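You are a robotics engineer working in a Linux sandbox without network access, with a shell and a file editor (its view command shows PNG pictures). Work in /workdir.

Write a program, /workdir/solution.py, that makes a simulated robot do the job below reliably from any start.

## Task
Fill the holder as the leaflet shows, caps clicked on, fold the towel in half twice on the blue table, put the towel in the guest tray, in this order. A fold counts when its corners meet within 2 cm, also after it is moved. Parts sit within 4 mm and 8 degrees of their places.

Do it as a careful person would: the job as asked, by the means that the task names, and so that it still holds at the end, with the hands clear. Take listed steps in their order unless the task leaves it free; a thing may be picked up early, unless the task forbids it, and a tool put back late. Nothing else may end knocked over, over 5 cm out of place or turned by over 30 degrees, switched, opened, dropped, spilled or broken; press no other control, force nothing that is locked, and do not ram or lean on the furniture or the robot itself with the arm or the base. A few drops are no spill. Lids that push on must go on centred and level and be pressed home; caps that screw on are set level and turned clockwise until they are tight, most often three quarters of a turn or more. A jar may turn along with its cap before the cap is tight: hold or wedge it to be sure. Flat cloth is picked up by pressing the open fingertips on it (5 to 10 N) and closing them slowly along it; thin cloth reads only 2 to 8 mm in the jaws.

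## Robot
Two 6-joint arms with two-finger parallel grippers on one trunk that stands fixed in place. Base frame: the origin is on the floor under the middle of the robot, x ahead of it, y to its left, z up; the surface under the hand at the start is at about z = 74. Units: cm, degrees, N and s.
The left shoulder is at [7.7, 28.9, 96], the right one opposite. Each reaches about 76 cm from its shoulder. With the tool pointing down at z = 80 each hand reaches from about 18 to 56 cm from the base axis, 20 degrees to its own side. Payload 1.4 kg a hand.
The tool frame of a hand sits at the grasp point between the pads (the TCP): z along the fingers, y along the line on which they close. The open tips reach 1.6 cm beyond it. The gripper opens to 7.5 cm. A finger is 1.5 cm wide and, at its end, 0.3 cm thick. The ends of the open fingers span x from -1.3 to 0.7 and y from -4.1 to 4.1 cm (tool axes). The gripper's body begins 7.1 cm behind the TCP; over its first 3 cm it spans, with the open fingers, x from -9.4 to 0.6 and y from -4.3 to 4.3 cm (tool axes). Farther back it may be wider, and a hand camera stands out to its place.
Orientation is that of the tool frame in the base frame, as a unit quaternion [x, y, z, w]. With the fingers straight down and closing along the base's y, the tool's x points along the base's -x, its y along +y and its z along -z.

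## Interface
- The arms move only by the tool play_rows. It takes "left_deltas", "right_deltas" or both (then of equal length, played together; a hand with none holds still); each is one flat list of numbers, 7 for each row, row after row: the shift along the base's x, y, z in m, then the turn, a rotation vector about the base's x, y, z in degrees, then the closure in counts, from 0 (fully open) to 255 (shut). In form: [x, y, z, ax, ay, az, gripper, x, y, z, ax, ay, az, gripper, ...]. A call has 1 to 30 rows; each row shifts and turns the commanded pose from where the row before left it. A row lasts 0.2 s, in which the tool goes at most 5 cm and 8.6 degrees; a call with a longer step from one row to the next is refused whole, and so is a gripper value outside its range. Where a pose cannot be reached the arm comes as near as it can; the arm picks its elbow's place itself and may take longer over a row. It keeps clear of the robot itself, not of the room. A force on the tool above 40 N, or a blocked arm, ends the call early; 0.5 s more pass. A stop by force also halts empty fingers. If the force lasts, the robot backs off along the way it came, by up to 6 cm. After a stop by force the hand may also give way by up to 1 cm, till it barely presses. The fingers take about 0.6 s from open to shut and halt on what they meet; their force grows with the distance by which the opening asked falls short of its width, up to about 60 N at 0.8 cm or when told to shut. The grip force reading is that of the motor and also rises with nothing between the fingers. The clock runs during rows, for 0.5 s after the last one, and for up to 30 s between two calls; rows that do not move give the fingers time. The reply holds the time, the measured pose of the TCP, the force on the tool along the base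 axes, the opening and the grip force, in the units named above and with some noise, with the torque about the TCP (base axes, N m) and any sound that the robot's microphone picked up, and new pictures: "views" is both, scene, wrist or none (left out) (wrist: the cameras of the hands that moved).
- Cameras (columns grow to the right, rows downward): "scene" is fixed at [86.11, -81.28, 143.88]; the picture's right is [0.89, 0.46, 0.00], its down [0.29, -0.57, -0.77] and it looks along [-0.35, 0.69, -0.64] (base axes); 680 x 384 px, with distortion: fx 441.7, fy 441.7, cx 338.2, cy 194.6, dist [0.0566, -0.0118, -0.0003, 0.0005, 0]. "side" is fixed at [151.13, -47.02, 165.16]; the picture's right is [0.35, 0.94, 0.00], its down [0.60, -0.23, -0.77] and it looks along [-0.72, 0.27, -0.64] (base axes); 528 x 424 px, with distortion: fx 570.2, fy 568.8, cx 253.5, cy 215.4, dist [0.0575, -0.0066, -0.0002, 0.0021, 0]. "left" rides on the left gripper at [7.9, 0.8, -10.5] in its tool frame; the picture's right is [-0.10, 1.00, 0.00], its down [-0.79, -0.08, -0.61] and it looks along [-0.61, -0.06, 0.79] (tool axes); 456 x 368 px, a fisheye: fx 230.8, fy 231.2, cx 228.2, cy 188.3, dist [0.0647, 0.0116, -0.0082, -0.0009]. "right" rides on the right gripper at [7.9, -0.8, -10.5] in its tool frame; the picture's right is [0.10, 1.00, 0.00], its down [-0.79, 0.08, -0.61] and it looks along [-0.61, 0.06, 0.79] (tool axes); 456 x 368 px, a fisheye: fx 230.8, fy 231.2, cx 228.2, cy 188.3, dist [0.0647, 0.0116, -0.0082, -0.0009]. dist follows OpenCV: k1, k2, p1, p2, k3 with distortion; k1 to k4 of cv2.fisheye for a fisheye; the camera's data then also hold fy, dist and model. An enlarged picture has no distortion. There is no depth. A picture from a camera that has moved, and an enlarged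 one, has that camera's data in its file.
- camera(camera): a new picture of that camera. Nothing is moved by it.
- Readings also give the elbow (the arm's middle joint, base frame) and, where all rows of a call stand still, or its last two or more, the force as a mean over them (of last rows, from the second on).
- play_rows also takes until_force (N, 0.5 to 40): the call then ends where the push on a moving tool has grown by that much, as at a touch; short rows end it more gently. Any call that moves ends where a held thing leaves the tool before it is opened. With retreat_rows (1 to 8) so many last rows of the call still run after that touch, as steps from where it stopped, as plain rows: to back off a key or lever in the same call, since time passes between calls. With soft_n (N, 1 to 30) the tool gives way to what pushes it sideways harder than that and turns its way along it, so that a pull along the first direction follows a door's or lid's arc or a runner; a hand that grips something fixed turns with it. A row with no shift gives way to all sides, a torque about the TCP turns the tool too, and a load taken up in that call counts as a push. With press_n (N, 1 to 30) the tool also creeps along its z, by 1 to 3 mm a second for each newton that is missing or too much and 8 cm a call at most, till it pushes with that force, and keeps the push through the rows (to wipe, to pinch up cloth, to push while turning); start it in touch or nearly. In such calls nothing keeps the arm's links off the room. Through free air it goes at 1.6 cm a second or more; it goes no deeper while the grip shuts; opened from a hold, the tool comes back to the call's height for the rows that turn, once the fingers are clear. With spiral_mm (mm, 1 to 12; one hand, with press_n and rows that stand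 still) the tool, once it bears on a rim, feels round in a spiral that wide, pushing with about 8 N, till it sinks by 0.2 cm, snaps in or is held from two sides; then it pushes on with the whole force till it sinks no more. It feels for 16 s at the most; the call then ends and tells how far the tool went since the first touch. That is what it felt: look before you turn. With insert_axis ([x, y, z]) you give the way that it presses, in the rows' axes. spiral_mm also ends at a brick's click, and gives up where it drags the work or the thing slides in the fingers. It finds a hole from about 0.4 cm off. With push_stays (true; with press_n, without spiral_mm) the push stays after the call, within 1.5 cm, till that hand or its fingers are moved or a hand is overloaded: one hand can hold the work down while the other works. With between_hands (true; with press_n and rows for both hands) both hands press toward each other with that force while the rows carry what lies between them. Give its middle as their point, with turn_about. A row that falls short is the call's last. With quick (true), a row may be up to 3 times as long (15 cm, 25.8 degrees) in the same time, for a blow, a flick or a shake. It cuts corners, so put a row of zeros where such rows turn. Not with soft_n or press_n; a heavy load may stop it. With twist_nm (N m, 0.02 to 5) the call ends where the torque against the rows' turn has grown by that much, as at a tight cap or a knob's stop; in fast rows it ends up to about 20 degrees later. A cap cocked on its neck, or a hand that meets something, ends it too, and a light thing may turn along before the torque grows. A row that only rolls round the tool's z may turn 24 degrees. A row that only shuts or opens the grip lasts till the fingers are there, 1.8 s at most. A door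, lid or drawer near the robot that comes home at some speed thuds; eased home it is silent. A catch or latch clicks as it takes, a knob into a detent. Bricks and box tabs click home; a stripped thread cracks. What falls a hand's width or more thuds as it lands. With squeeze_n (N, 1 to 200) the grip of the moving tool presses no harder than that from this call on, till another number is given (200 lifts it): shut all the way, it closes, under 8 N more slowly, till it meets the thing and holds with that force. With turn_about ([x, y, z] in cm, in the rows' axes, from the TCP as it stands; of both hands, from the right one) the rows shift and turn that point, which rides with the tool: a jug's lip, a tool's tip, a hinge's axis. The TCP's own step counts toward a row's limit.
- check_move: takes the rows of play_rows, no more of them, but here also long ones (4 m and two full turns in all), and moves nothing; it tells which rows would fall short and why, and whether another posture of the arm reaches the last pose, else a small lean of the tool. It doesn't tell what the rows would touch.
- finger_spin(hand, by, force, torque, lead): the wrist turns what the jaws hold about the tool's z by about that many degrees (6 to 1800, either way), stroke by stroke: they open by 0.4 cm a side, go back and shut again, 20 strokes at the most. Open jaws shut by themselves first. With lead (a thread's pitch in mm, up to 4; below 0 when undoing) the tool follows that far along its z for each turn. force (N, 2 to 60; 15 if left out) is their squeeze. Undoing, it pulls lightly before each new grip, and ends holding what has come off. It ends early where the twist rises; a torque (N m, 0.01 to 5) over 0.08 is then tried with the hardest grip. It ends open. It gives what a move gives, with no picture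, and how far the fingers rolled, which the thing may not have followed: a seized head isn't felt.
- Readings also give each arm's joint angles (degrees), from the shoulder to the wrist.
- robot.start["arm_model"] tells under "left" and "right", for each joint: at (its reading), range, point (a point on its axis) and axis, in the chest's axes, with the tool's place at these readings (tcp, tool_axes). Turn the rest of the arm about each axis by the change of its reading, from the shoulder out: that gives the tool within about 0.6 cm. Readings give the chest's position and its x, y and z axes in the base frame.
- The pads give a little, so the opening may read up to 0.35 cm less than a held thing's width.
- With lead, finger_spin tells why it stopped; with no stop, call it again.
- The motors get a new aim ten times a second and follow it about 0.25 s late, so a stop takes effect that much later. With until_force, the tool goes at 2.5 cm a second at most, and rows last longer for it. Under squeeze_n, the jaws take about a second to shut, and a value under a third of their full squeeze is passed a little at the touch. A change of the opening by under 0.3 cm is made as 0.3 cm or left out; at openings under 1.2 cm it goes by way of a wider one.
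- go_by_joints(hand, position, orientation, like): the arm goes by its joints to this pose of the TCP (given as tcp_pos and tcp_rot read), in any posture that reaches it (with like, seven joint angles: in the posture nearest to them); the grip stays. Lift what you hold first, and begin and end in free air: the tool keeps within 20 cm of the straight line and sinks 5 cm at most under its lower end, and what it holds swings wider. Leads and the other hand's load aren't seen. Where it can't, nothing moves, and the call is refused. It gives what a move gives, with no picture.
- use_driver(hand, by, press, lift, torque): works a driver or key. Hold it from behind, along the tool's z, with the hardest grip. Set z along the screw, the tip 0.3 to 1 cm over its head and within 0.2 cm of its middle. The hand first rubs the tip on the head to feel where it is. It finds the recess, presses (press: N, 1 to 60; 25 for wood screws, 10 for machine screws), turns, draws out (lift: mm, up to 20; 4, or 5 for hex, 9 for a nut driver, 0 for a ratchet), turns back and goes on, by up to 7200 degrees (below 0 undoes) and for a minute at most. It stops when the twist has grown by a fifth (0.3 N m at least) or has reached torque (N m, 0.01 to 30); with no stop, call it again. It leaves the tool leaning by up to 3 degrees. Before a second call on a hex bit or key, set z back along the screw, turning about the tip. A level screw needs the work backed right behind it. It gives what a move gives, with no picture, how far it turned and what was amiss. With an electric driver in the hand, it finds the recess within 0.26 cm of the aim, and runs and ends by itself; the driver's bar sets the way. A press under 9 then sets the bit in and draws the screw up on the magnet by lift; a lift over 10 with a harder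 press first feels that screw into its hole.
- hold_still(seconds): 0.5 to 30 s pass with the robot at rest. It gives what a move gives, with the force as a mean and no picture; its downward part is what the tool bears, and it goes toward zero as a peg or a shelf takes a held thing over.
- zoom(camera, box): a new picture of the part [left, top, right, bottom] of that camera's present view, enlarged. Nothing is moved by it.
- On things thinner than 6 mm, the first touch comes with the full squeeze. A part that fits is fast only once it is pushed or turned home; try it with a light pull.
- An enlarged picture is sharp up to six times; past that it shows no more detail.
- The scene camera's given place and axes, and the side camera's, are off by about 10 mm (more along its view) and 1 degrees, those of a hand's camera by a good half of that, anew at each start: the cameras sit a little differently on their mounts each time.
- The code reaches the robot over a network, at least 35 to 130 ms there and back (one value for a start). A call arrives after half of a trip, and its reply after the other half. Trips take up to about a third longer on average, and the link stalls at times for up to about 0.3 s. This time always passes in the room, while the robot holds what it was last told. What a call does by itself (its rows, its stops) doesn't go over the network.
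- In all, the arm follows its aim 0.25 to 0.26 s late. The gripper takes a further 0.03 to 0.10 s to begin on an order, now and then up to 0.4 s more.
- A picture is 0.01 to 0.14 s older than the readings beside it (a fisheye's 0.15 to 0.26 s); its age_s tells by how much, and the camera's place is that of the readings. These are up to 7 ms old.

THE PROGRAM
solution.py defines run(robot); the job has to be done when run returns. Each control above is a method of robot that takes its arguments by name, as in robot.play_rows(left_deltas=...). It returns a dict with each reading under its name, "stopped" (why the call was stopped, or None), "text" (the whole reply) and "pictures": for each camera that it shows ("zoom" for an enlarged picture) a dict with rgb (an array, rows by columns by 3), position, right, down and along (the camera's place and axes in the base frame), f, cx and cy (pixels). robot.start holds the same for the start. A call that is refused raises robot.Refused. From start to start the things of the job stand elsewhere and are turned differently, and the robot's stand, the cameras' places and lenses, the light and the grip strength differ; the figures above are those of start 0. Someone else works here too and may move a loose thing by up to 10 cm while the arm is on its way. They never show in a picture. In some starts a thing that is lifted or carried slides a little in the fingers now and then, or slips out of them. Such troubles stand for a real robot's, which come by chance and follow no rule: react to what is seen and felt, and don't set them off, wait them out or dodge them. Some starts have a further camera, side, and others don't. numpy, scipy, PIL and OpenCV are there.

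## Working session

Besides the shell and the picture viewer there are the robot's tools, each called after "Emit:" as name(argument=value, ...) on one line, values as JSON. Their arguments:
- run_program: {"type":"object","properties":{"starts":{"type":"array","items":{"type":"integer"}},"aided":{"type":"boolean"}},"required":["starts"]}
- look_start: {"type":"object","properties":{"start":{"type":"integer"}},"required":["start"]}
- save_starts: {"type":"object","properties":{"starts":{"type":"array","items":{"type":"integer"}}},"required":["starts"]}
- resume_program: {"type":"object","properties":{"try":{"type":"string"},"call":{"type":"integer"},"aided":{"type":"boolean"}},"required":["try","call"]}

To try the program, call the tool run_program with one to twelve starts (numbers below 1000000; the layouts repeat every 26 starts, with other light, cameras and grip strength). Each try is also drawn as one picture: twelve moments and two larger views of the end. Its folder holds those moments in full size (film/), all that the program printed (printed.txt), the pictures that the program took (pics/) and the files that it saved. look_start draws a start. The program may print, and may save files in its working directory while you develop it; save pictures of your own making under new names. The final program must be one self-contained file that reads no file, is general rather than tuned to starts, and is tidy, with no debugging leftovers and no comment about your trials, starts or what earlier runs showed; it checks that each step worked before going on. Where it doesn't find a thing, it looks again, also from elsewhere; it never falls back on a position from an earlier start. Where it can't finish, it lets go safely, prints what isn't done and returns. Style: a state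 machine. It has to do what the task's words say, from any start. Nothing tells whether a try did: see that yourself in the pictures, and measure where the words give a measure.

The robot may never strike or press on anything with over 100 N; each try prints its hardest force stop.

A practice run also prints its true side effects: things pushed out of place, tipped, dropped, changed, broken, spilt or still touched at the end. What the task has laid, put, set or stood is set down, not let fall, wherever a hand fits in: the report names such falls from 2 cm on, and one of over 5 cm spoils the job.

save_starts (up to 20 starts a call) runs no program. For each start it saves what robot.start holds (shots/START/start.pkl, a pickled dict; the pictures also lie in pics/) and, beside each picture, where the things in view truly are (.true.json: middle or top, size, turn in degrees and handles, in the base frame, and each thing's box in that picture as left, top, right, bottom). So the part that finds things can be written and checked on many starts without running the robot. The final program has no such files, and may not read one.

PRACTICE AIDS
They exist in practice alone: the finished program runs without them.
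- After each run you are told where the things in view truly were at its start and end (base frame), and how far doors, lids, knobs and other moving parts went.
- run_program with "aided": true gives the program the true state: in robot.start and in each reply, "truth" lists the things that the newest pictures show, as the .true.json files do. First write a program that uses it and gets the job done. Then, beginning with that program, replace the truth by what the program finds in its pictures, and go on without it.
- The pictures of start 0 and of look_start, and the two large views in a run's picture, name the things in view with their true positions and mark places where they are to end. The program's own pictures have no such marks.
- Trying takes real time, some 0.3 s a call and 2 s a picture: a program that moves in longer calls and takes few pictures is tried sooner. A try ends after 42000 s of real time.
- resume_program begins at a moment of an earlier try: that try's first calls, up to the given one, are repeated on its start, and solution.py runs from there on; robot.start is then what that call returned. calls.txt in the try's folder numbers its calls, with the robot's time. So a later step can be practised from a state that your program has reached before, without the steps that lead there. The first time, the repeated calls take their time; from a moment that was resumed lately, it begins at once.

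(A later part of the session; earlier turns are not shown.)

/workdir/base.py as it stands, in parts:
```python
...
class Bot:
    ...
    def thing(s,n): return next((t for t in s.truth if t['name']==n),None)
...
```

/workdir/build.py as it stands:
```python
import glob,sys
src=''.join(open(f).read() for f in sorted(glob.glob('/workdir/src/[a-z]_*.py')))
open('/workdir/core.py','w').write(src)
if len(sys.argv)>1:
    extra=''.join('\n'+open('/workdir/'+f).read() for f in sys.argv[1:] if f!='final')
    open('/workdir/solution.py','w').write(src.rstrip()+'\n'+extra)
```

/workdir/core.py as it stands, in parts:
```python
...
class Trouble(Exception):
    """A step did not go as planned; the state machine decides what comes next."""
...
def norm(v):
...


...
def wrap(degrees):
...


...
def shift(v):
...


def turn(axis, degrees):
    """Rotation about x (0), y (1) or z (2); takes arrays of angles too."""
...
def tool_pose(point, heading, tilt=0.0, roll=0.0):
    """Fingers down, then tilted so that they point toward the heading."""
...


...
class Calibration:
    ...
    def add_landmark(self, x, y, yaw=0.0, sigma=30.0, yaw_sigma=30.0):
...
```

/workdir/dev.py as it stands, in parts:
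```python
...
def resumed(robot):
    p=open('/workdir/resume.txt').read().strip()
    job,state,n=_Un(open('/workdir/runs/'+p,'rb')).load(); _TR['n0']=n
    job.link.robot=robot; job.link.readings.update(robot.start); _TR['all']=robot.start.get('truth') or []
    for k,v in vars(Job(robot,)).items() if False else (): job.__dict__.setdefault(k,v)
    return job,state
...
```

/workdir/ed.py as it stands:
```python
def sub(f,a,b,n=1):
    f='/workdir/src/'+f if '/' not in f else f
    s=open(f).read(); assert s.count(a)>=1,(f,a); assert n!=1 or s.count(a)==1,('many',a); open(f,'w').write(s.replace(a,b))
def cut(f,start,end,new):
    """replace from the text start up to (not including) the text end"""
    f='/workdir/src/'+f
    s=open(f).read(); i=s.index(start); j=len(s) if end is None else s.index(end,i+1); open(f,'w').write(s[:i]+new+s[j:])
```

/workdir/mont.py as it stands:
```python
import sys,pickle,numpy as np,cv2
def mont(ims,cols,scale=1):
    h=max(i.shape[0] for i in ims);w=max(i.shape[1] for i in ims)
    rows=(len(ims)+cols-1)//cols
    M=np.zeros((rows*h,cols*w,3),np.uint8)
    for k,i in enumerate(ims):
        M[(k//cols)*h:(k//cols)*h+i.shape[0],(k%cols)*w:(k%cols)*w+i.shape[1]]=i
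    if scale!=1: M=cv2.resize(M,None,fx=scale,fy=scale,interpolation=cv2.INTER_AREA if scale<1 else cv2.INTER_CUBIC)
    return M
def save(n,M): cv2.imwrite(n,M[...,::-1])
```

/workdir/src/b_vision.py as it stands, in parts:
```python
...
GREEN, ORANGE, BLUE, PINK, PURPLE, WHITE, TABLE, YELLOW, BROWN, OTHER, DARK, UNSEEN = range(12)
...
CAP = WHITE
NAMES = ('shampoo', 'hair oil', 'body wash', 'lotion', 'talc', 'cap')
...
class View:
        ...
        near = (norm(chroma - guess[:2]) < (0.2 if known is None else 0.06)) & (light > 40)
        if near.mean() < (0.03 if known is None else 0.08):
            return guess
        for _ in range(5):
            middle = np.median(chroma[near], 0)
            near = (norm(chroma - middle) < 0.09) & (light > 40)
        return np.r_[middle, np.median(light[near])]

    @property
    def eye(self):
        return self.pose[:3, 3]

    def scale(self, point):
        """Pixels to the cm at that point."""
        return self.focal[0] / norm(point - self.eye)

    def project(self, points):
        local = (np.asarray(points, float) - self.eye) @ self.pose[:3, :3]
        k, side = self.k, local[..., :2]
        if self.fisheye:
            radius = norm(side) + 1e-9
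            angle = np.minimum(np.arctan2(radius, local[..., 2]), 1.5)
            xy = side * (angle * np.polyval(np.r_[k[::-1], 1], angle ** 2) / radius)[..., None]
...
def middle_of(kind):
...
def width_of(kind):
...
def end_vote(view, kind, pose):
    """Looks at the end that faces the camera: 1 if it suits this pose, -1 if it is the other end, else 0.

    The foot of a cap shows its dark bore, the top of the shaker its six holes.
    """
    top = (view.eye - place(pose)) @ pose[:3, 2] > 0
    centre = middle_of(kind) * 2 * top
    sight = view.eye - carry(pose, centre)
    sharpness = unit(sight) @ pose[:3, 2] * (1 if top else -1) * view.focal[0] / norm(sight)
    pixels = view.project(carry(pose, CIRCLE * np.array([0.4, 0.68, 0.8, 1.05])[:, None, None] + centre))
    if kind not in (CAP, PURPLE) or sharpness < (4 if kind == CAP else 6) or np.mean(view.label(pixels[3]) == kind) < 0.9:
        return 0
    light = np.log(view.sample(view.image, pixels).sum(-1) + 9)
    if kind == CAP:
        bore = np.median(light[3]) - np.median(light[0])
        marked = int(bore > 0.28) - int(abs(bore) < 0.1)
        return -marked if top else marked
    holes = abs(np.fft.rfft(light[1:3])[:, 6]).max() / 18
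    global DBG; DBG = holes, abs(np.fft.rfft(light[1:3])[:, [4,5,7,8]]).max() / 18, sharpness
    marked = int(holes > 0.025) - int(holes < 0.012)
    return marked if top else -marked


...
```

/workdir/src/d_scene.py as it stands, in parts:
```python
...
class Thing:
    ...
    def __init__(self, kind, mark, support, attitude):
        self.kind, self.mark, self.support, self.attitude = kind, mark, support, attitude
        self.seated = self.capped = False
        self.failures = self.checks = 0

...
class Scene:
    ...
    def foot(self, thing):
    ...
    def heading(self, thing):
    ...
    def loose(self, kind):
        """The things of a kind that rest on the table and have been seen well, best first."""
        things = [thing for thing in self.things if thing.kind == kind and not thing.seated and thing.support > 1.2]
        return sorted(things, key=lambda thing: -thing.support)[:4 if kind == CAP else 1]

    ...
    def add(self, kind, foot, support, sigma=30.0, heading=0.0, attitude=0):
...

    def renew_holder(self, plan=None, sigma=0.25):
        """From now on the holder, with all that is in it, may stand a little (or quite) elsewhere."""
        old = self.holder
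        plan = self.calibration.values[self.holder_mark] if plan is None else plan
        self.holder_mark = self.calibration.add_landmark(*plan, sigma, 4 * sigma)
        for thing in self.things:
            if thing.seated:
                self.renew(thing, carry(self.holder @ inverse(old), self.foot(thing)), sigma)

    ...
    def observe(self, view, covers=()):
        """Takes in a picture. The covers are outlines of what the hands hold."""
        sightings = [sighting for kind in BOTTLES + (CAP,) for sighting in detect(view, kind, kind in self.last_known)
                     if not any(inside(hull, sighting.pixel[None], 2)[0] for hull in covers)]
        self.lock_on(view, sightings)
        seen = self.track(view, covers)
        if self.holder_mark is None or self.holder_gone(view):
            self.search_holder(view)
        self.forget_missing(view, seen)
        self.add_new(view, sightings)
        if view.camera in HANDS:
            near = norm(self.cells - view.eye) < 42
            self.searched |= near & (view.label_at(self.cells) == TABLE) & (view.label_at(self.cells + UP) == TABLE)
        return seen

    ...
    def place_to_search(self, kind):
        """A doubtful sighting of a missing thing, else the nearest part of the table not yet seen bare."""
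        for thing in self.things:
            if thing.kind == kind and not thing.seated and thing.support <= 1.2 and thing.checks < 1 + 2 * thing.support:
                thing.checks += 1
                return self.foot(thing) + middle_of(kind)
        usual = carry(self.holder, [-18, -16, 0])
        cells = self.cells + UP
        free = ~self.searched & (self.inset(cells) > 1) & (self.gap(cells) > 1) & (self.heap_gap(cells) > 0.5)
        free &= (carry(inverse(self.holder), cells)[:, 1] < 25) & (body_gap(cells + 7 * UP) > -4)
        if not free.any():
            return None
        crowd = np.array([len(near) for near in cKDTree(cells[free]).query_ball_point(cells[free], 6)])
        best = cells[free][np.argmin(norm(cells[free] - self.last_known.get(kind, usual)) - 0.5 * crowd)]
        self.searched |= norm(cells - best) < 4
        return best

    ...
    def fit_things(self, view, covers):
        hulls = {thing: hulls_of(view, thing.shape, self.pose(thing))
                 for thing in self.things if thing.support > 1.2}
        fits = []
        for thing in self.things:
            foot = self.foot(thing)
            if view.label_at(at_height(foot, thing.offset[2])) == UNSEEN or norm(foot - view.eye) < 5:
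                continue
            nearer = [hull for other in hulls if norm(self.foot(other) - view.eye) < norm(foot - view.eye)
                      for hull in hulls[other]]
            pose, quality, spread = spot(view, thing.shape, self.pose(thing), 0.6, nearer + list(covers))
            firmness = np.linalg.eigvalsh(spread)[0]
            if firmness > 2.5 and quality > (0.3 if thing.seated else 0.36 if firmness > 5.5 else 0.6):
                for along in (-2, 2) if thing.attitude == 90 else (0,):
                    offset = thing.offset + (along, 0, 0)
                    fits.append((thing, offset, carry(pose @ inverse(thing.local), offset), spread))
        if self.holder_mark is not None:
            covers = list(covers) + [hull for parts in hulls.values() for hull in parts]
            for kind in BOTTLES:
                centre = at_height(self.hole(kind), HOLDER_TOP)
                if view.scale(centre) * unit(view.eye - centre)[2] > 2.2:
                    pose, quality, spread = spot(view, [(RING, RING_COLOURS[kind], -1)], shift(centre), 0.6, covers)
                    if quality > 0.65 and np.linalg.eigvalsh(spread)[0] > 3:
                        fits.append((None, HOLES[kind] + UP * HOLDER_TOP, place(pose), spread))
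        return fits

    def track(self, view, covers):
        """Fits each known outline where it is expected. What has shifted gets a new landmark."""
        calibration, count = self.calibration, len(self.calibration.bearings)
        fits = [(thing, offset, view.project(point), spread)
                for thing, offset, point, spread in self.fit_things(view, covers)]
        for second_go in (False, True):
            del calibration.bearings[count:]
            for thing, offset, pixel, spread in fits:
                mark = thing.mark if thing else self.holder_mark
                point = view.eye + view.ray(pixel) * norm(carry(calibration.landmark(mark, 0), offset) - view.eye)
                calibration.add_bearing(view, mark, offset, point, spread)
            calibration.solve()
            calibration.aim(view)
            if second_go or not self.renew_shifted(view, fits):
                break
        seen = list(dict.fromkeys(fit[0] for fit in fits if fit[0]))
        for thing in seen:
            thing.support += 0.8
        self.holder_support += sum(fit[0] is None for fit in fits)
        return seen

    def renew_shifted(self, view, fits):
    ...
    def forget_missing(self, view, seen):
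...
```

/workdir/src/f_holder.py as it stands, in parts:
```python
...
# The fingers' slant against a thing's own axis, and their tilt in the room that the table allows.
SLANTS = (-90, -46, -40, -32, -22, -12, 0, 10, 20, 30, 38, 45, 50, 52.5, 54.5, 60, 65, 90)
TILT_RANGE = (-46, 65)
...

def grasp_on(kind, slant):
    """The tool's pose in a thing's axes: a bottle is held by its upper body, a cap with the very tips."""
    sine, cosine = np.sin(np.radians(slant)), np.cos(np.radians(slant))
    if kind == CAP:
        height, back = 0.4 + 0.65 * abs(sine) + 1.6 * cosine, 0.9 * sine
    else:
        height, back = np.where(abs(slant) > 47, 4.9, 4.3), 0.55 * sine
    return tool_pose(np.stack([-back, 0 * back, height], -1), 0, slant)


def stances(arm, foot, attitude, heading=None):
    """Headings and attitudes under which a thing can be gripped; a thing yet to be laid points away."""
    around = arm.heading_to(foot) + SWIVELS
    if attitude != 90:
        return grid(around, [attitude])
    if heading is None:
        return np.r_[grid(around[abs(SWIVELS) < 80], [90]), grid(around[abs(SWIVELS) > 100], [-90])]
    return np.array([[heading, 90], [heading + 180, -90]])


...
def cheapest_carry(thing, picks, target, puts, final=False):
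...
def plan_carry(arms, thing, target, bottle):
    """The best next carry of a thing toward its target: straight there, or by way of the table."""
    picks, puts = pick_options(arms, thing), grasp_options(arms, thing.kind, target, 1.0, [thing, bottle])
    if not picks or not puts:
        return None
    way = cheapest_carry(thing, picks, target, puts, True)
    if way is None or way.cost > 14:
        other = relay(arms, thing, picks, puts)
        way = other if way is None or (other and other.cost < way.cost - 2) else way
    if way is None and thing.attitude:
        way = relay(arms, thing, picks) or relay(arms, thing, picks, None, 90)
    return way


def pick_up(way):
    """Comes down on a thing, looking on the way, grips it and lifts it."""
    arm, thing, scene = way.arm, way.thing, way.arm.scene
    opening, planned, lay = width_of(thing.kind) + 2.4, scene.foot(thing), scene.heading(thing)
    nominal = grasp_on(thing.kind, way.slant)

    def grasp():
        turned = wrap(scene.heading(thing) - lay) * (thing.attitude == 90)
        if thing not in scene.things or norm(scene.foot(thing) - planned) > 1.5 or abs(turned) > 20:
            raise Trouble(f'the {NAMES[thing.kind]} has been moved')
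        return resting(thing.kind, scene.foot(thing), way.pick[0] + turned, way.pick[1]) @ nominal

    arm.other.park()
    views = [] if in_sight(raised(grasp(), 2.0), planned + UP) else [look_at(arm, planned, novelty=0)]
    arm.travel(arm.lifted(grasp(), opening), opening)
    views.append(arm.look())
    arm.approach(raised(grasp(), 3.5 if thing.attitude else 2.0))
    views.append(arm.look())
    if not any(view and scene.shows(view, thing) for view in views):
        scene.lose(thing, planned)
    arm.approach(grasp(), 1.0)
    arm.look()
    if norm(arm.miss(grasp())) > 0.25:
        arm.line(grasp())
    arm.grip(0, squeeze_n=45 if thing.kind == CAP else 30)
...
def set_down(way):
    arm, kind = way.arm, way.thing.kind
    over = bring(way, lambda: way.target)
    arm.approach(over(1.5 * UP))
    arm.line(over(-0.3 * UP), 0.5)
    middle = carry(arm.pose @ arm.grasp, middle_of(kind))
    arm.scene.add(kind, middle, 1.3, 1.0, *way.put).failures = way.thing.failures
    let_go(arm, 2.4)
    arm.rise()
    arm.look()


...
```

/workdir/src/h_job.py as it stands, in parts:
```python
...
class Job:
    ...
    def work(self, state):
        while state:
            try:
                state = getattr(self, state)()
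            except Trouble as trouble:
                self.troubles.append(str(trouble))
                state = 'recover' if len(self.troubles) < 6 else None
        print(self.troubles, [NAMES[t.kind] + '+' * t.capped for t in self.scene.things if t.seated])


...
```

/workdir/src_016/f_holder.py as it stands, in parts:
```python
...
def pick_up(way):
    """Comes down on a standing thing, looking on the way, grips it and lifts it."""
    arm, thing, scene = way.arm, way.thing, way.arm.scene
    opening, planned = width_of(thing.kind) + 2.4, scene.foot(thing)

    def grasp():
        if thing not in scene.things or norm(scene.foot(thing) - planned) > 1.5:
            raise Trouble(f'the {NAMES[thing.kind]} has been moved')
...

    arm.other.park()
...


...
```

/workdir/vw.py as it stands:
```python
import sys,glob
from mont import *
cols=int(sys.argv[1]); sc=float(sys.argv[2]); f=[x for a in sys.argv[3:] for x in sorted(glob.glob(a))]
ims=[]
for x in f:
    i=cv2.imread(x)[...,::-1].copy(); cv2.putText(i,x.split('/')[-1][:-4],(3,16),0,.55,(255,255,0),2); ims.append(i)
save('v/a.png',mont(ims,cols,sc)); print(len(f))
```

```bash
cd /workdir && cat > e1.py <<'E'
from ed import *
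sub('b_vision.py',"""    global DBG; DBG = holes, abs(np.fft.rfft(light[1:3])[:, [4,5,7,8]]).max() / 18, sharpness
    marked = int(holes > 0.025) - int(holes < 0.012)""","""    marked = int(holes > 0.035) - int(holes < 0.02)""")
sub('d_scene.py',"self.failures = self.checks = 0","self.failures = self.checks = self.votes = 0")
sub('d_scene.py','''    @property
    def z(self):''','''    @property
    def known(self):
        """Whether it has been seen well enough to be gripped; a fallen cap or shaker must have shown an end."""
        return self.support > 1.2 and (self.votes > 0 or self.attitude != 90 or self.kind not in (CAP, PURPLE))

    @property
    def z(self):''')
sub('d_scene.py',"if thing.kind == kind and not thing.seated and thing.support > 1.2]","if thing.kind == kind and not thing.seated and thing.known]")
sub('d_scene.py',"not thing.seated and thing.support <= 1.2 and thing.checks","not thing.seated and not thing.known and thing.checks")
sub('d_scene.py',"""                for along in (-2, 2) if""","""                thing.votes = min(thing.votes + end_vote(view, thing.kind, pose), 2)
                for along in (-2, 2) if""")
sub('d_scene.py',"""        self.forget_missing(view, seen)
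""","""        for thing in seen:
            if thing.votes < 0 and not thing.seated:
                self.reverse(thing)
        self.forget_missing(view, seen)
""")
sub('d_scene.py','''    def renew_holder(''','''    def reverse(self, thing):
        """The thing's ends have been mistaken for each other."""
        if thing.attitude == 90:
            thing.mark = self.calibration.add_landmark(*self.foot(thing)[:2], self.heading(thing) + 180, 0.3, 8)
        else:
            thing.attitude = 180 - thing.attitude
        thing.votes = 1

    def renew_holder(''')
sub('f_holder.py',"SLANTS = (-90, -46,","SLANTS = (-135, -90, -46,")
sub('f_holder.py',"60, 65, 90)","60, 65, 90, 135)")
cut('f_holder.py','def grasp_on(','def stances','''def grasp_on(kind, slant):
    """The tool's pose in a thing's axes: a bottle is held by its far end, a cap with the very tips."""
    flip = 180.0 * (abs(slant) > 90)
    slant = wrap(slant - flip)
    sine, cosine = np.sin(np.radians(slant)), np.cos(np.radians(slant))
    if kind == CAP:
        height, back = 0.4 + 0.65 * abs(sine) + 1.6 * cosine, 0.9 * sine
    else:
        height, back = np.where(abs(slant) > 47, 4.9, 4.3), 0.55 * sine
    middle = middle_of(kind)
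    return shift(middle) @ turn(1, flip) @ tool_pose(np.stack([-back, 0 * back, height], -1) - middle, 0, slant)


''')
sub('f_holder.py',"""    opening, planned, lay = width_of(thing.kind) + 2.4, scene.foot(thing), scene.heading(thing)
""","""    opening, planned = width_of(thing.kind) + 2.4, scene.foot(thing)
    lay, attitude = scene.heading(thing), thing.attitude
""")
sub('f_holder.py',"""        turned = wrap(scene.heading(thing) - lay) * (thing.attitude == 90)
        if thing not in scene.things or norm(scene.foot(thing) - planned) > 1.5 or abs(turned) > 20:
            raise Trouble(f'the {NAMES[thing.kind]} has been moved')
""","""        turned = wrap(scene.heading(thing) - lay) * (attitude == 90)
        moved = norm(scene.foot(thing) - planned) > 1.5 or abs(turned) > 20 or thing.attitude != attitude
        if moved or thing not in scene.things:
            raise Trouble(f'the {NAMES[thing.kind]} is not as it was seen before')
""")
sub('f_holder.py',"3.5 if thing.attitude else 2.0","3.5 if attitude == 90 else 2.0")
sub('f_holder.py',"""    arm.scene.add(kind, middle, 1.3, 1.0, *way.put).failures = way.thing.failures
""","""    thing = arm.scene.add(kind, middle, 1.3, 1.0, *way.put)
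    thing.failures, thing.votes = way.thing.failures, 1
""")
sub('f_holder.py',"""    way = cheapest_carry(thing, picks, target, puts, True)
""","""    way = cheapest_carry(thing, picks, target, puts, True)
""")
sub('h_job.py',"len(self.troubles) < 6","len(self.troubles) < 9")
E
python e1.py; cat >> dev.py <<'E'
for _k,_v in dict(votes=0,checks=0).items(): setattr(Thing,_k,_v)
E
python build.py dev.py; ls runs/018_start20/snap runs/018_start23/snap | tr '\n' ' '; grep -n "^==" runs/018_start20/log.txt | sed -n 24,36p | tr '\n' ';'; grep -n "^==" runs/018_start23/log.txt | sed -n 22,36p| tr '\n' ';'
```

```text
runs/018_start20/snap: 000.pkl 026.pkl 035.pkl 048.pkl 057.pkl 067.pkl 076.pkl 086.pkl 095.pkl 105.pkl 114.pkl 124.pkl 136.pkl 153.pkl 162.pkl 175.pkl 187.pkl 212.pkl 221.pkl 222.pkl 225.pkl 228.pkl 230.pkl 239.pkl 283.pkl 284.pkl 336.pkl 337.pkl 344.pkl 353.pkl 397.pkl 398.pkl 444.pkl 445.pkl 452.pkl 461.pkl  runs/018_start23/snap: 000.pkl 026.pkl 035.pkl 047.pkl 056.pkl 066.pkl 075.pkl 085.pkl 094.pkl 104.pkl 113.pkl 125.pkl 134.pkl 167.pkl 176.pkl 177.pkl 186.pkl 203.pkl 212.pkl 224.pkl 233.pkl 287.pkl 288.pkl 289.pkl 342.pkl 343.pkl 344.pkl 355.pkl 356.pkl 357.pkl 370.pkl 371.pkl 372.pkl 253:== pick call 175 real 355;269:== put call 187 real 375;303:== choose call 212 real 450;305:== pick call 212 real 450;318:== put call 221 real 464;321:== recover call 222 real 468;322:== choose call 222 real 468;323:== search call 222 real 468;328:== choose call 225 real 475;329:== search call 225 real 475;334:== choose call 228 real 481;335:== search call 228 real 481;339:== choose call 230 real 483;256:== put call 176 real 378;259:== recover call 177 real 382;260:== choose call 177 real 382;262:== pick call 177 real 382;275:== put call 186 real 396;298:== choose call 203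 real 439;300:== pick call 203 real 439;313:== put call 212 real 452;329:== choose call 224 real 483;331:== pick call 224 real 483;344:== put call 233 real 496;424:== recover call 287 real 705;426:== replan call 288 real 709;429:== put call 289 real 710;507:== recover call 342 real 910;
```

```bash
cd /workdir && python - <<'E'
s=open('dev.py').read()
s=s.replace("p=open('/workdir/resume.txt').read().strip()","p=[l for l in open('/workdir/resume.txt').read().split() if l.split('/')[0].split('_')[1]==_os.getcwd().split('/')[-1].split('_')[1]][-1]")
open('dev.py','w').write(s)
E
printf "018_start20/snap/230.pkl\n018_start23/snap/224.pkl\n" > resume.txt; python build.py dev.py
```

```text
(no output)
```

Emit:
resume_program(try="018_start20", call=230, aided=true)

```text
start 20: the program ran to its end; ended at 444 s after 60 calls; force stops 0; side effects: none; picture: runs/019_start20/film.png
truly, at the start (base frame, cm): mini shampoo bottle middle [59.1, 41.6, 77.6], turned 65.0 degrees; mini hair oil bottle middle [55.9, 30.5, 77.6], turned 135.0 degrees; mini body wash bottle middle [59.1, 17.7, 77.6], turned 123.0 degrees; mini lotion bottle middle [32.5, 9.7, 77.6], turned -116.0 degrees; talc shaker middle [50.0, 22.9, 77.3], turned -6.0 degrees; bottle cap middle [40.1, 33.2, 74.8], turned 152.0 degrees; bottle cap middle [48.7, 10.3, 74.8], turned -142.0 degrees; bottle cap middle [39.1, 13.4, 74.8], turned -148.0 degrees; bottle cap middle [45.5, 39.3, 74.8], turned 54.0 degrees; towel middle [34.4, -8.2, 76.4], its own corners [[36.9, 1.5, 74.3], [29.3, -9.7, 74.3], [27.1, -12.3, 78.8], [44.4, -0.4, 74.5]], 23% lying open; blue table top [59.0, -2.0, 74.0], turned -90.0 degrees; tray top [56.3, -43.2, 74.5], turned -105.0 degrees; bottle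 holder middle [57.5, -2.0, 75.2], turned -90.0 degrees
truly, at the end (base frame, cm): mini shampoo bottle middle [57.4, 9.1, 78.4], turned 16.0 degrees; mini hair oil bottle middle [57.6, 3.5, 78.4], turned 92.0 degrees; mini body wash bottle middle [57.6, -2.1, 78.4], turned 104.0 degrees; mini lotion bottle middle [57.5, -7.7, 78.4], turned -128.0 degrees; talc shaker middle [57.5, -13.1, 78.1], turned -37.0 degrees; bottle cap middle [57.4, 9.1, 81.9], turned 108.0 degrees; bottle cap middle [57.6, -2.1, 81.9], turned -128.0 degrees; bottle cap middle [57.5, -7.7, 81.9], turned -175.0 degrees; bottle cap middle [57.6, 3.5, 81.9], turned 16.0 degrees; towel middle [34.4, -8.2, 76.4], its own corners [[36.9, 1.5, 74.3], [29.3, -9.7, 74.3], [27.1, -12.3, 78.8], [44.4, -0.4, 74.5]], 23% lying open; blue table top [59.0, -2.0, 74.0], turned -90.0 degrees; tray top [56.3, -43.2, 74.5], turned -105.0 degrees; bottle holder middle [57.5, -2.0, 75.2], turned -90.0 degrees; leaflet middle [80.2, 11.3, 87.3], turned -94.0 degrees
['the left arm stopped: stopped in row 10 (left hand): the held thing left the tool; the commanded pose is now the measured one', 'the cap is not as it was seen before'] ['talc', 'lotion+', 'body wash+', 'hair oil+', 'shampoo+']
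```

Emit:
resume_program(try="018_start23", call=224, aided=true)

```text
start 23: the program ran to its end; ended at 696 s after 273 calls; force stops 0; side effects: gs cap1 is still touched; picture: runs/020_start23/film.png
truly, at the start (base frame, cm): mini shampoo bottle middle [32.4, 33.0, 77.6], turned 179.0 degrees; mini hair oil bottle middle [39.1, 36.2, 77.6], turned -83.0 degrees; mini body wash bottle middle [55.9, 29.2, 77.6], turned 79.0 degrees; mini lotion bottle middle [30.3, 14.0, 77.6], turned -5.0 degrees; talc shaker middle [49.4, 47.9, 77.3], turned -7.0 degrees; bottle cap middle [29.4, 45.1, 74.8], turned 132.0 degrees; bottle cap middle [61.4, 44.2, 74.8], turned -119.0 degrees; bottle cap middle [39.0, 21.9, 74.8], turned -24.0 degrees; bottle cap middle [48.2, 29.0, 74.8], turned 142.0 degrees; towel middle [36.0, 3.6, 76.3], its own corners [[34.2, 12.9, 74.3], [32.3, -0.4, 74.3], [30.6, -5.0, 76.2], [40.2, 15.9, 74.3]], 23% lying open; blue table top [59.0, 8.0, 74.0], turned -90.0 degrees; tray top [54.6, -32.6, 74.5], turned -109.0 degrees; bottle holder middle [57.5, 8.0, 75.2], turned -90.0 degrees
truly, at the end (base frame, cm): mini shampoo bottle middle [57.9, 18.9, 80.0], turned 156.0 degrees; mini hair oil bottle middle [57.2, 13.6, 78.4], turned -145.0 degrees; mini body wash bottle middle [57.3, 8.1, 78.4], turned 27.0 degrees; mini lotion bottle middle [57.3, 2.6, 78.4], turned 15.0 degrees; talc shaker middle [57.6, -3.3, 78.1], turned -62.0 degrees; bottle cap middle [57.2, 13.6, 81.9], turned 66.0 degrees; bottle cap middle [57.8, 19.0, 83.5], turned 172.0 degrees; bottle cap middle [57.3, 2.6, 81.9], turned -39.0 degrees; bottle cap middle [57.3, 8.1, 81.9], turned 121.0 degrees; towel middle [36.0, 3.6,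 76.2], its own corners [[34.3, 13.3, 74.3], [32.3, -0.4, 74.3], [30.6, -5.0, 76.2], [40.2, 15.9, 74.3]], 24% lying open; blue table top [59.0, 8.0, 74.0], turned -90.0 degrees; tray top [54.6, -32.6, 74.5], turned -109.0 degrees; bottle holder middle [57.4, 8.0, 75.2], turned -90.0 degrees; leaflet middle [78.6, 17.3, 87.3], turned -99.0 degrees
['the left arm stopped: stopped in row 9 (left hand): the held thing left the tool; the commanded pose is now the measured one', 'the cap does not go into its place', 'the cap does not go into its place', 'the cap does not go into its place', 'something holds the left arm back', 'the cap does not snap onto the shampoo', 'the cap does not snap onto the shampoo', 'the cap does not snap onto the shampoo', 'something holds the left arm back'] ['talc', 'lotion+', 'body wash+', 'hair oil+', 'shampoo']
```

```bash
cd /workdir && grep -E "TROUBLE|way |things|check_load" runs/019_start20/log.txt | cut -c1-200; echo; head -60 runs/020_start23/log.txt | cut -c1-190;  grep -E "TROUBLE|way |things|check_load|snap$" runs/020_start23/log.txt | cut -c1-200 | tail -32
```

```text
   TROUBLE the cap is not as it was seen before
   way cap left slant 135.0 [ 89.77 180.  ] [26.57 90.  ] cost 23.1 final False at [56.87 16.15 74.  ] to [36. 45. 74.]
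242 camera left pick_up>check_load>look
      check_load [-0.37  0.    1.01] foot [56.67 16.28 84.29] [('bottle cap', [56.6, 16.5, 82.8], 180)]
244 camera left bring>check_load>look
      check_load [-0.37  0.    1.01] foot [35.34 44.53 84.89] [('bottle cap', [35.6, 44.9, 84.7], 91)]
   way cap left slant 90.0 [25.86 90.  ] [-36.87  90.  ] cost 6.2 final False at [36.92 44.61 74.  ] to [30. 12. 74.]
258 camera left pick_up>check_load>look
      check_load [0.91 0.   0.81] foot [36.21 44.13 84.18] [('bottle cap', [36.1, 44.5, 84.2], 89)]
260 camera left bring>check_load>look
      check_load [0.91 0.   0.81] foot [29.33 12.55 84.38] [('bottle cap', [29.3, 12.1, 84.3], 88)]
   way cap right slant 65.0 [-37.45  90.  ] [6.84 0.  ] cost 9.0 final True at [29.91 12.43 74.  ] to [58.14  9.06 81.  ]
275 camera right pick_up>check_load>look
      check_load [ 1.37 -0.01  0.84] foot [29.15 12.81 84.43] [('bottle cap', [29.2, 12.3, 83.9], 90)]
277 camera right bring>check_load>look
      check_load [ 1.37 -0.01  0.84] foot [58.26  9.23 87.16] [('bottle cap', [57.7, 9.4, 88.1], 1)]

== pick call 224 real 438
225 t309 pick_up>travel>pass_through 5  l [61.59 26.78 85.42] F[1.4 0.7 0.8] gap 4.88/0.1 
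226 camera left pick>pick_up>look
227 t311 pick>pick_up>approach 6  l [61.7  26.9  80.18] F[-0.6 -0.2  0.3] gap 4.88/0.1 
      approach [ 0.02  0.02  0.31  0.31 -0.15 -0.19]
228 camera left pick>pick_up>look
229 t314 pick>pick_up>approach 8  l [61.7  26.89 76.31] F[0.2 0.  0.3] gap 4.88/0.0 
      approach [-0.01 -0.03  0.01  0.18 -0.19  0.17]
230 camera left pick>pick_up>look
231 t316 pick>pick_up>grip 1 {'squeeze_n': 45} l [61.66 26.85 76.21] F[-0.1 -0.3  0.2] gap 2.36/42.4 
232 t317 pick_up>rise>line 5  l [61.5  26.78 84.8 ] F[-1.1 -0.6 -0.1] gap 2.36/43.4 
233 camera left pick_up>check_load>look
      check_load [-1.07  0.    1.8 ] foot [63.27 26.8  83.73] [('bottle cap', [62.6, 26.6, 83.8], 89)]
== put call 233 real 452
234 t323 bring>travel>pass_through 25  l [57.25 19.66 86.9 ] F[-0.8 -1.   0.4] gap 2.36/43.5 
235 camera left bring>check_load>look
      check_load [ 0.04 -0.01  0.72] foot [57.31 19.24 86.21] [('bottle cap', [57.4, 18.9, 85.6], 1)]
236 t325 press_cap>fit_in>approach 4  l [57.31 19.73 84.42] F[-0.1  0.8 -0.2] gap 2.36/42.8 
      approach [-0.02 -0.17  0.23  0.3  -0.17 -0.73]
237 camera left press_cap>fit_in>look
238 t327 press_cap>fit_in>approach 5  l [57.44 19.86 83.9 ] F[-1.1  0.3  1.7] gap 2.36/42.9 
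      approach [ 0.11 -0.03  0.73 -0.99 -0.44  0.25]
239 t330 press_cap>fit_in>line 8  l [57.54 19.75 83.21] F[-1.3  0.2  4.5] gap 2.36/43.1 
240 t330 press_cap>fit_in>line 2  l [57.28 19.83 83.33] F[0.  0.4 0.7] gap 2.36/43.3 
241 t332 press_cap>fit_in>approach 4  l [57.42 19.6  83.28] F[0.  0.8 3.5] gap 2.36/43.2 
      approach [ 0.07 -0.02  0.1  -0.66  0.03  0.5 ]
242 t334 press_cap>fit_in>line 6  l [57.48 19.63 83.15] F[-1.1  0.8  4.9] gap 2.36/42.9 
243 t335 press_cap>fit_in>line 2  l [57.26 19.84 83.31] F[ 0.1 -0.6  0.3] gap 2.36/42.7 
244 t337 press_cap>fit_in>approach 5  l [57.35 20.03 83.21] F[-2.6 -1.3  1.6] gap 2.36/42.4 
      approach [ 0.04 -0.13  0.04 -0.28 -0.32 -0.32]
245 t338 press_cap>fit_in>line 1  l [57.24 20.03 83.31] F[-1.3 -1.1  0. ] gap 2.36/42.9 
246 t339 press_cap>fit_in>approach 4  l [57.28 20.08 83.28] F[ 0.9 -0.4  1.4] gap 2.36/43.1 
      approach [-0.03 -0.08  0.11 -0.03 -0.08  0.02]
247 t341 press_cap>fit_in>line 6  l [57.47 20.04 83.13] F[-2.  -0.7  5.2] gap 2.36/42.8 
248 t342 press_cap>fit_in>line 3  l [56.97 20.32 85.23] F[-2.1 -1.2  0. ] gap 2.36/42.7 
249 camera left fit_in>check_load>look
      check_load [ 0.04 -0.01  0.72] foot [57.01 20.   84.53] [('bottle cap', [57.2, 19.6, 84.0], 2)]
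250 t344 press_cap>fit_in>approach 4  l [57.35 20.19 84.14] F[-1.2  0.1  1.8] gap 2.36/43.2 
      approach [ 0.02  0.39 -0.06  0.7  -0.16  0.26]
251 camera left press_cap>fit_in>look
252 t346 press_cap>fit_in>approach 5  l [57.39 19.77 83.21] F[-1.5  0.1  1.8] gap 2.36/42.5 
      approach [ 0.12 -0.09  0.06 -0.1  -0.1  -0.27]
253 t347 press_cap>fit_in>line 1  l [57.29 19.91 83.24] F[-1.6 -1.3  1.7] gap 2.36/43.0 
254 t349 press_cap>fit_in>approach 4  l [57.31 19.83 83.22] F[-2.4 -0.7  2.3] gap 2.36/42.8 
      approach [ 0.04 -0.04  0.07 -0.62  0.07  0.18]
255 t350 press_cap>fit_in>line 5  l [57.37 19.73 83.1 ] F[-0.7  1.8  5.3] gap 2.36/43.4 
256 t351 press_cap>fit_in>line 2  l [57.16 19.88 83.35] F[ 0.6 -0.7  1.3] gap 2.36/43.0 
257 t353 press_cap>fit_in>approach 4  l [57.34 19.47 83.28] F[1.3 0.9 3.4] gap 2.36/43.4 
      approach [ 0.03  0.11  0.12  0.11 -0.6   0.21]
258 t355 press_cap>fit_in>line 6  l [57.49 19.35 83.21] F[1.6 0.7 5.4] gap 2.36/42.8 
259 t356 press_cap>fit_in>line 2  l [57.23 19.53 83.38] F[3.1 1.4 0.9] gap 2.36/43.3 
260 t358 press_cap>fit_in>approach 5  l [57.27 20.12 83.25] F[-0.4 -1.   2.4] gap 2.36/43.0 
      approach [ 0.04 -0.25  0.1  -0.19 -0.16 -0.6 ]
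261 t358 press_cap>fit_in>line 1  l [57.12 20.37 83.39] F[ 0.6 -0.4  2.2] gap 2.36/42.8 
262 t360 press_cap>fit_in>approach 4  l [57.17 20.38 83.28] F[-1.2 -1.6  1.7] gap 2.36/42.4 
      approach [-0.06  0.01  0.13 -0.21  0.3   0.08]
263 t362 press_cap>fit_in>line 6  l [57.44 20.1  83.07] F[1.3 0.7 5.6] gap 2.36/43.2 
264 t363 press_cap>fit_in>line 3  l [56.86 20.2  84.54] F[-1.3 -0.5  0. ] gap 2.36/42.6 
265 camera left fit_in>check_load>look
      check_load [ 0.04 -0.01  0.72] foot [56.96 19.9  83.84] [('bottle cap', [57.1, 19.8, 83.2], 3)]
      check_load [ 0.33 -0.01  0.43] foot [56.71 20.36 83.44] [('bottle cap', [56.8, 20.1, 82.4], 9)]
387 t527 press_cap>fit_in>line 6  l [57.44 19.34 82.77] F[-0.1  3.7 11.1] gap 2.36/43.1  heard: snap
389 camera left fit_in>check_load>look
      check_load [ 0.33 -0.01  0.43] foot [57.21 19.67 82.84] [('bottle cap', [57.4, 19.4, 81.9], 0)]
   TROUBLE the cap does not go into its place
391 camera left replan>check_load>look
      check_load [ 0.33 -0.01  0.43] foot [57.17 19.64 82.87] [('bottle cap', [57.4, 19.3, 81.9], 0)]
394 camera left bring>check_load>look
      check_load [ 0.33 -0.01  0.43] foot [56.62 19.91 86.63] [('bottle cap', [56.6, 19.4, 85.6], 6)]
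   TROUBLE something holds the left arm back
399 camera left replan>check_load>look
      check_load [ 0.33 -0.01  0.43] foot [57.32 19.41 85.9 ] [('bottle cap', [57.4, 19.0, 84.9], 8)]
401 camera left bring>check_load>look
      check_load [-0.93  0.    1.67] foot [57.48 19.69 84.89] [('bottle cap', [57.6, 19.5, 85.6], 5)]
   TROUBLE the cap does not snap onto the shampoo
426 camera left replan>check_load>look
      check_load [-0.93  0.    1.67] foot [57.13 19.87 84.11] [('bottle cap', [57.3, 19.5, 84.9], 2)]
428 camera left bring>check_load>look
      check_load [-0.93  0.    1.67] foot [57.49 19.71 84.7 ] [('bottle cap', [57.5, 19.5, 85.5], 2)]
   TROUBLE the cap does not snap onto the shampoo
449 camera left replan>check_load>look
      check_load [-0.93  0.    1.67] foot [57.07 19.79 84.18] [('bottle cap', [57.2, 19.4, 84.9], 2)]
451 camera left bring>check_load>look
      check_load [-0.93  0.    1.67] foot [57.47 19.63 85.12] [('bottle cap', [57.6, 19.5, 85.9], 2)]
   TROUBLE the cap does not snap onto the shampoo
474 camera left replan>check_load>look
      check_load [-1.24  0.    1.98] foot [57.27 19.54 83.53] [('bottle cap', [57.3, 19.4, 84.7], 1)]
476 camera left bring>check_load>look
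      check_load [-1.24  0.    1.98] foot [57.44 19.71 84.61] [('bottle cap', [57.5, 19.4, 85.9], 1)]
494 camera left fit_in>check_load>look
      check_load [0.44 0.03 0.37] foot [57.49 19.53 86.83] [('bottle cap', [57.6, 19.3, 85.8], 2)]
   TROUBLE something holds the left arm back
```

```bash
cd /workdir && cat tb.py | head -60; python vw.py 4 1 runs/020_start23/my/{233,235,249,401}_left.png
```

```text
"""event-driven replay: relative error load-target at the looks in fit_in"""
from rp import *
import re
def replay(run,hook=None,verbose=False):
    C=calls(run); log=open(f'runs/{run}/log.txt').read().split('\n')
    job=Job(Fake(run)); sc=job.scene; link=job.link; res=[]; views=[]
    pics=link.readings['pictures']
    for cam in ('side','scene'):
        if cam in pics: views.append(sc.view(cam,pics[cam])); sc.observe(views[-1])
    views+=[a.take_in(pics[a.hand]) for a in job.arms]; sc.find_fixtures(views); arms={a.hand:a for a in job.arms}; first=True
    for l in log:
        if l.startswith('== choose') and views: sc.find_fixtures(views); views=None
        m=re.match(r'\s+way (.*?) (left|right) slant (\S+) \[(.*?)\].* at \[(.*?)\]',l)
        if m: kind=NAMES.index(m.group(1)); arm=arms[m.group(2)]; slant=float(m.group(3)); pick=np.array(m.group(4).split(),float); at=np.array(m.group(5).split(),float)
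        if not l[:1].isdigit(): continue
        n=int(l.split()[0]); c,k,r=C[n]; link.readings.update({a:b for a,b in r.items() if a!='pictures'})
        if 'travel' in l:
            for a in job.arms: a.drift=np.eye(4)
        for a in job.arms:
            if a.load and a.gap<1.5: sc.lose(a.load,load_foot(a)); a.load=None
        if c=='camera':
            cam,p=picture(run,C,n); a=arms[cam]
            if 'check_load' in l and a.load:
                look=a.look; a.look=lambda:a.take_in(p); check_load(a); del a.look; v=None
            else: v=a.take_in(p)
            if views is not None: views.append(v)
            if a.load and 'fit_in>look' in l:
                mid=carry(a.pose@a.grasp,middle_of(kind)); T=[t for t in r['truth'] if 'tilt' in t]
                t=min((t for t in T if NAMES[kind] in t['name']),key=lambda t:norm(t['centre']-mid))
                if kind==CAP:
                    b=min((b for b in sc.things if b.seated),key=lambda b:norm(sc.foot(b)[:2]-mid[:2])); est=mid-sc.foot(b)-3.6*UP
                    tb=[x for x in T if NAMES[b.kind] in x['name']]
                    true=np.array(t['centre'])-tb[0]['centre'] if tb else None
                else:
                    H=[x for x in job.link.robot.start['truth'] if 'holder' in x['name']]
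                    est=mid-sc.hole(kind); true=np.array(t['centre'])-carry(flat_pose(*H[0]['centre'][:2],H[0]['yaw'],SEAT_Z),HOLES[kind])-UP*(0 if kind==PURPLE else 0.3) if H else None
                if true is not None and t['tilt']<4:
                    y=unit(a.pose[:3,1]*(1,1,0)); x=np.cross(y,UP); e=est-true
                    res.append((n,kind,slant,first,e@x,e@y,e[2])); first=False
                    if hook: hook(job,a,v,n,res[-1])
        elif 'pick_up>grip' in l and 'squeeze_n' in k and abs(arm.gap-width_of(kind)+0.15)<0.5:
            thing=min((t for t in sc.things if t.kind==kind),key=lambda t:norm(sc.foot(t)-at)); nominal=grasp_on(kind,slant)
            error=difference(np.eye(4),inverse(arm.pose)@resting(kind,sc.foot(thing),*pick)@nominal)
            arm.load,arm.grasp=thing,twist(error*(1,0,1,0,1,0))@inverse(nominal); sc.things.remove(thing); first=True
        elif 'let_go' in l and arm.load:
            if 'seat_bottle' in l: seat(sc,kind)
            elif 'press_cap' in l: min((b for b in sc.things if b.seated),key=lambda b:norm(sc.foot(b)[:2]-load_foot(arm)[:2])).capped=True
            else: sc.add(kind,load_foot(arm),1.3,1.0)
            arm.load=None
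        elif 'until_force' in k and 'fit_in' in l: touched(sc)
    return res
def seat(sc,kind):
    if hasattr(sc,'seat'): sc.seat(kind)
    else: sc.add(kind,sc.hole(kind),2.0,0.15).seated=True
def touched(sc): sc.renew_holder()
def one(run):
    try: return replay(run)
    except Exception as e:
        import traceback; traceback.print_exc(limit=-2); return []
def report(runs,detail=False):
4
```

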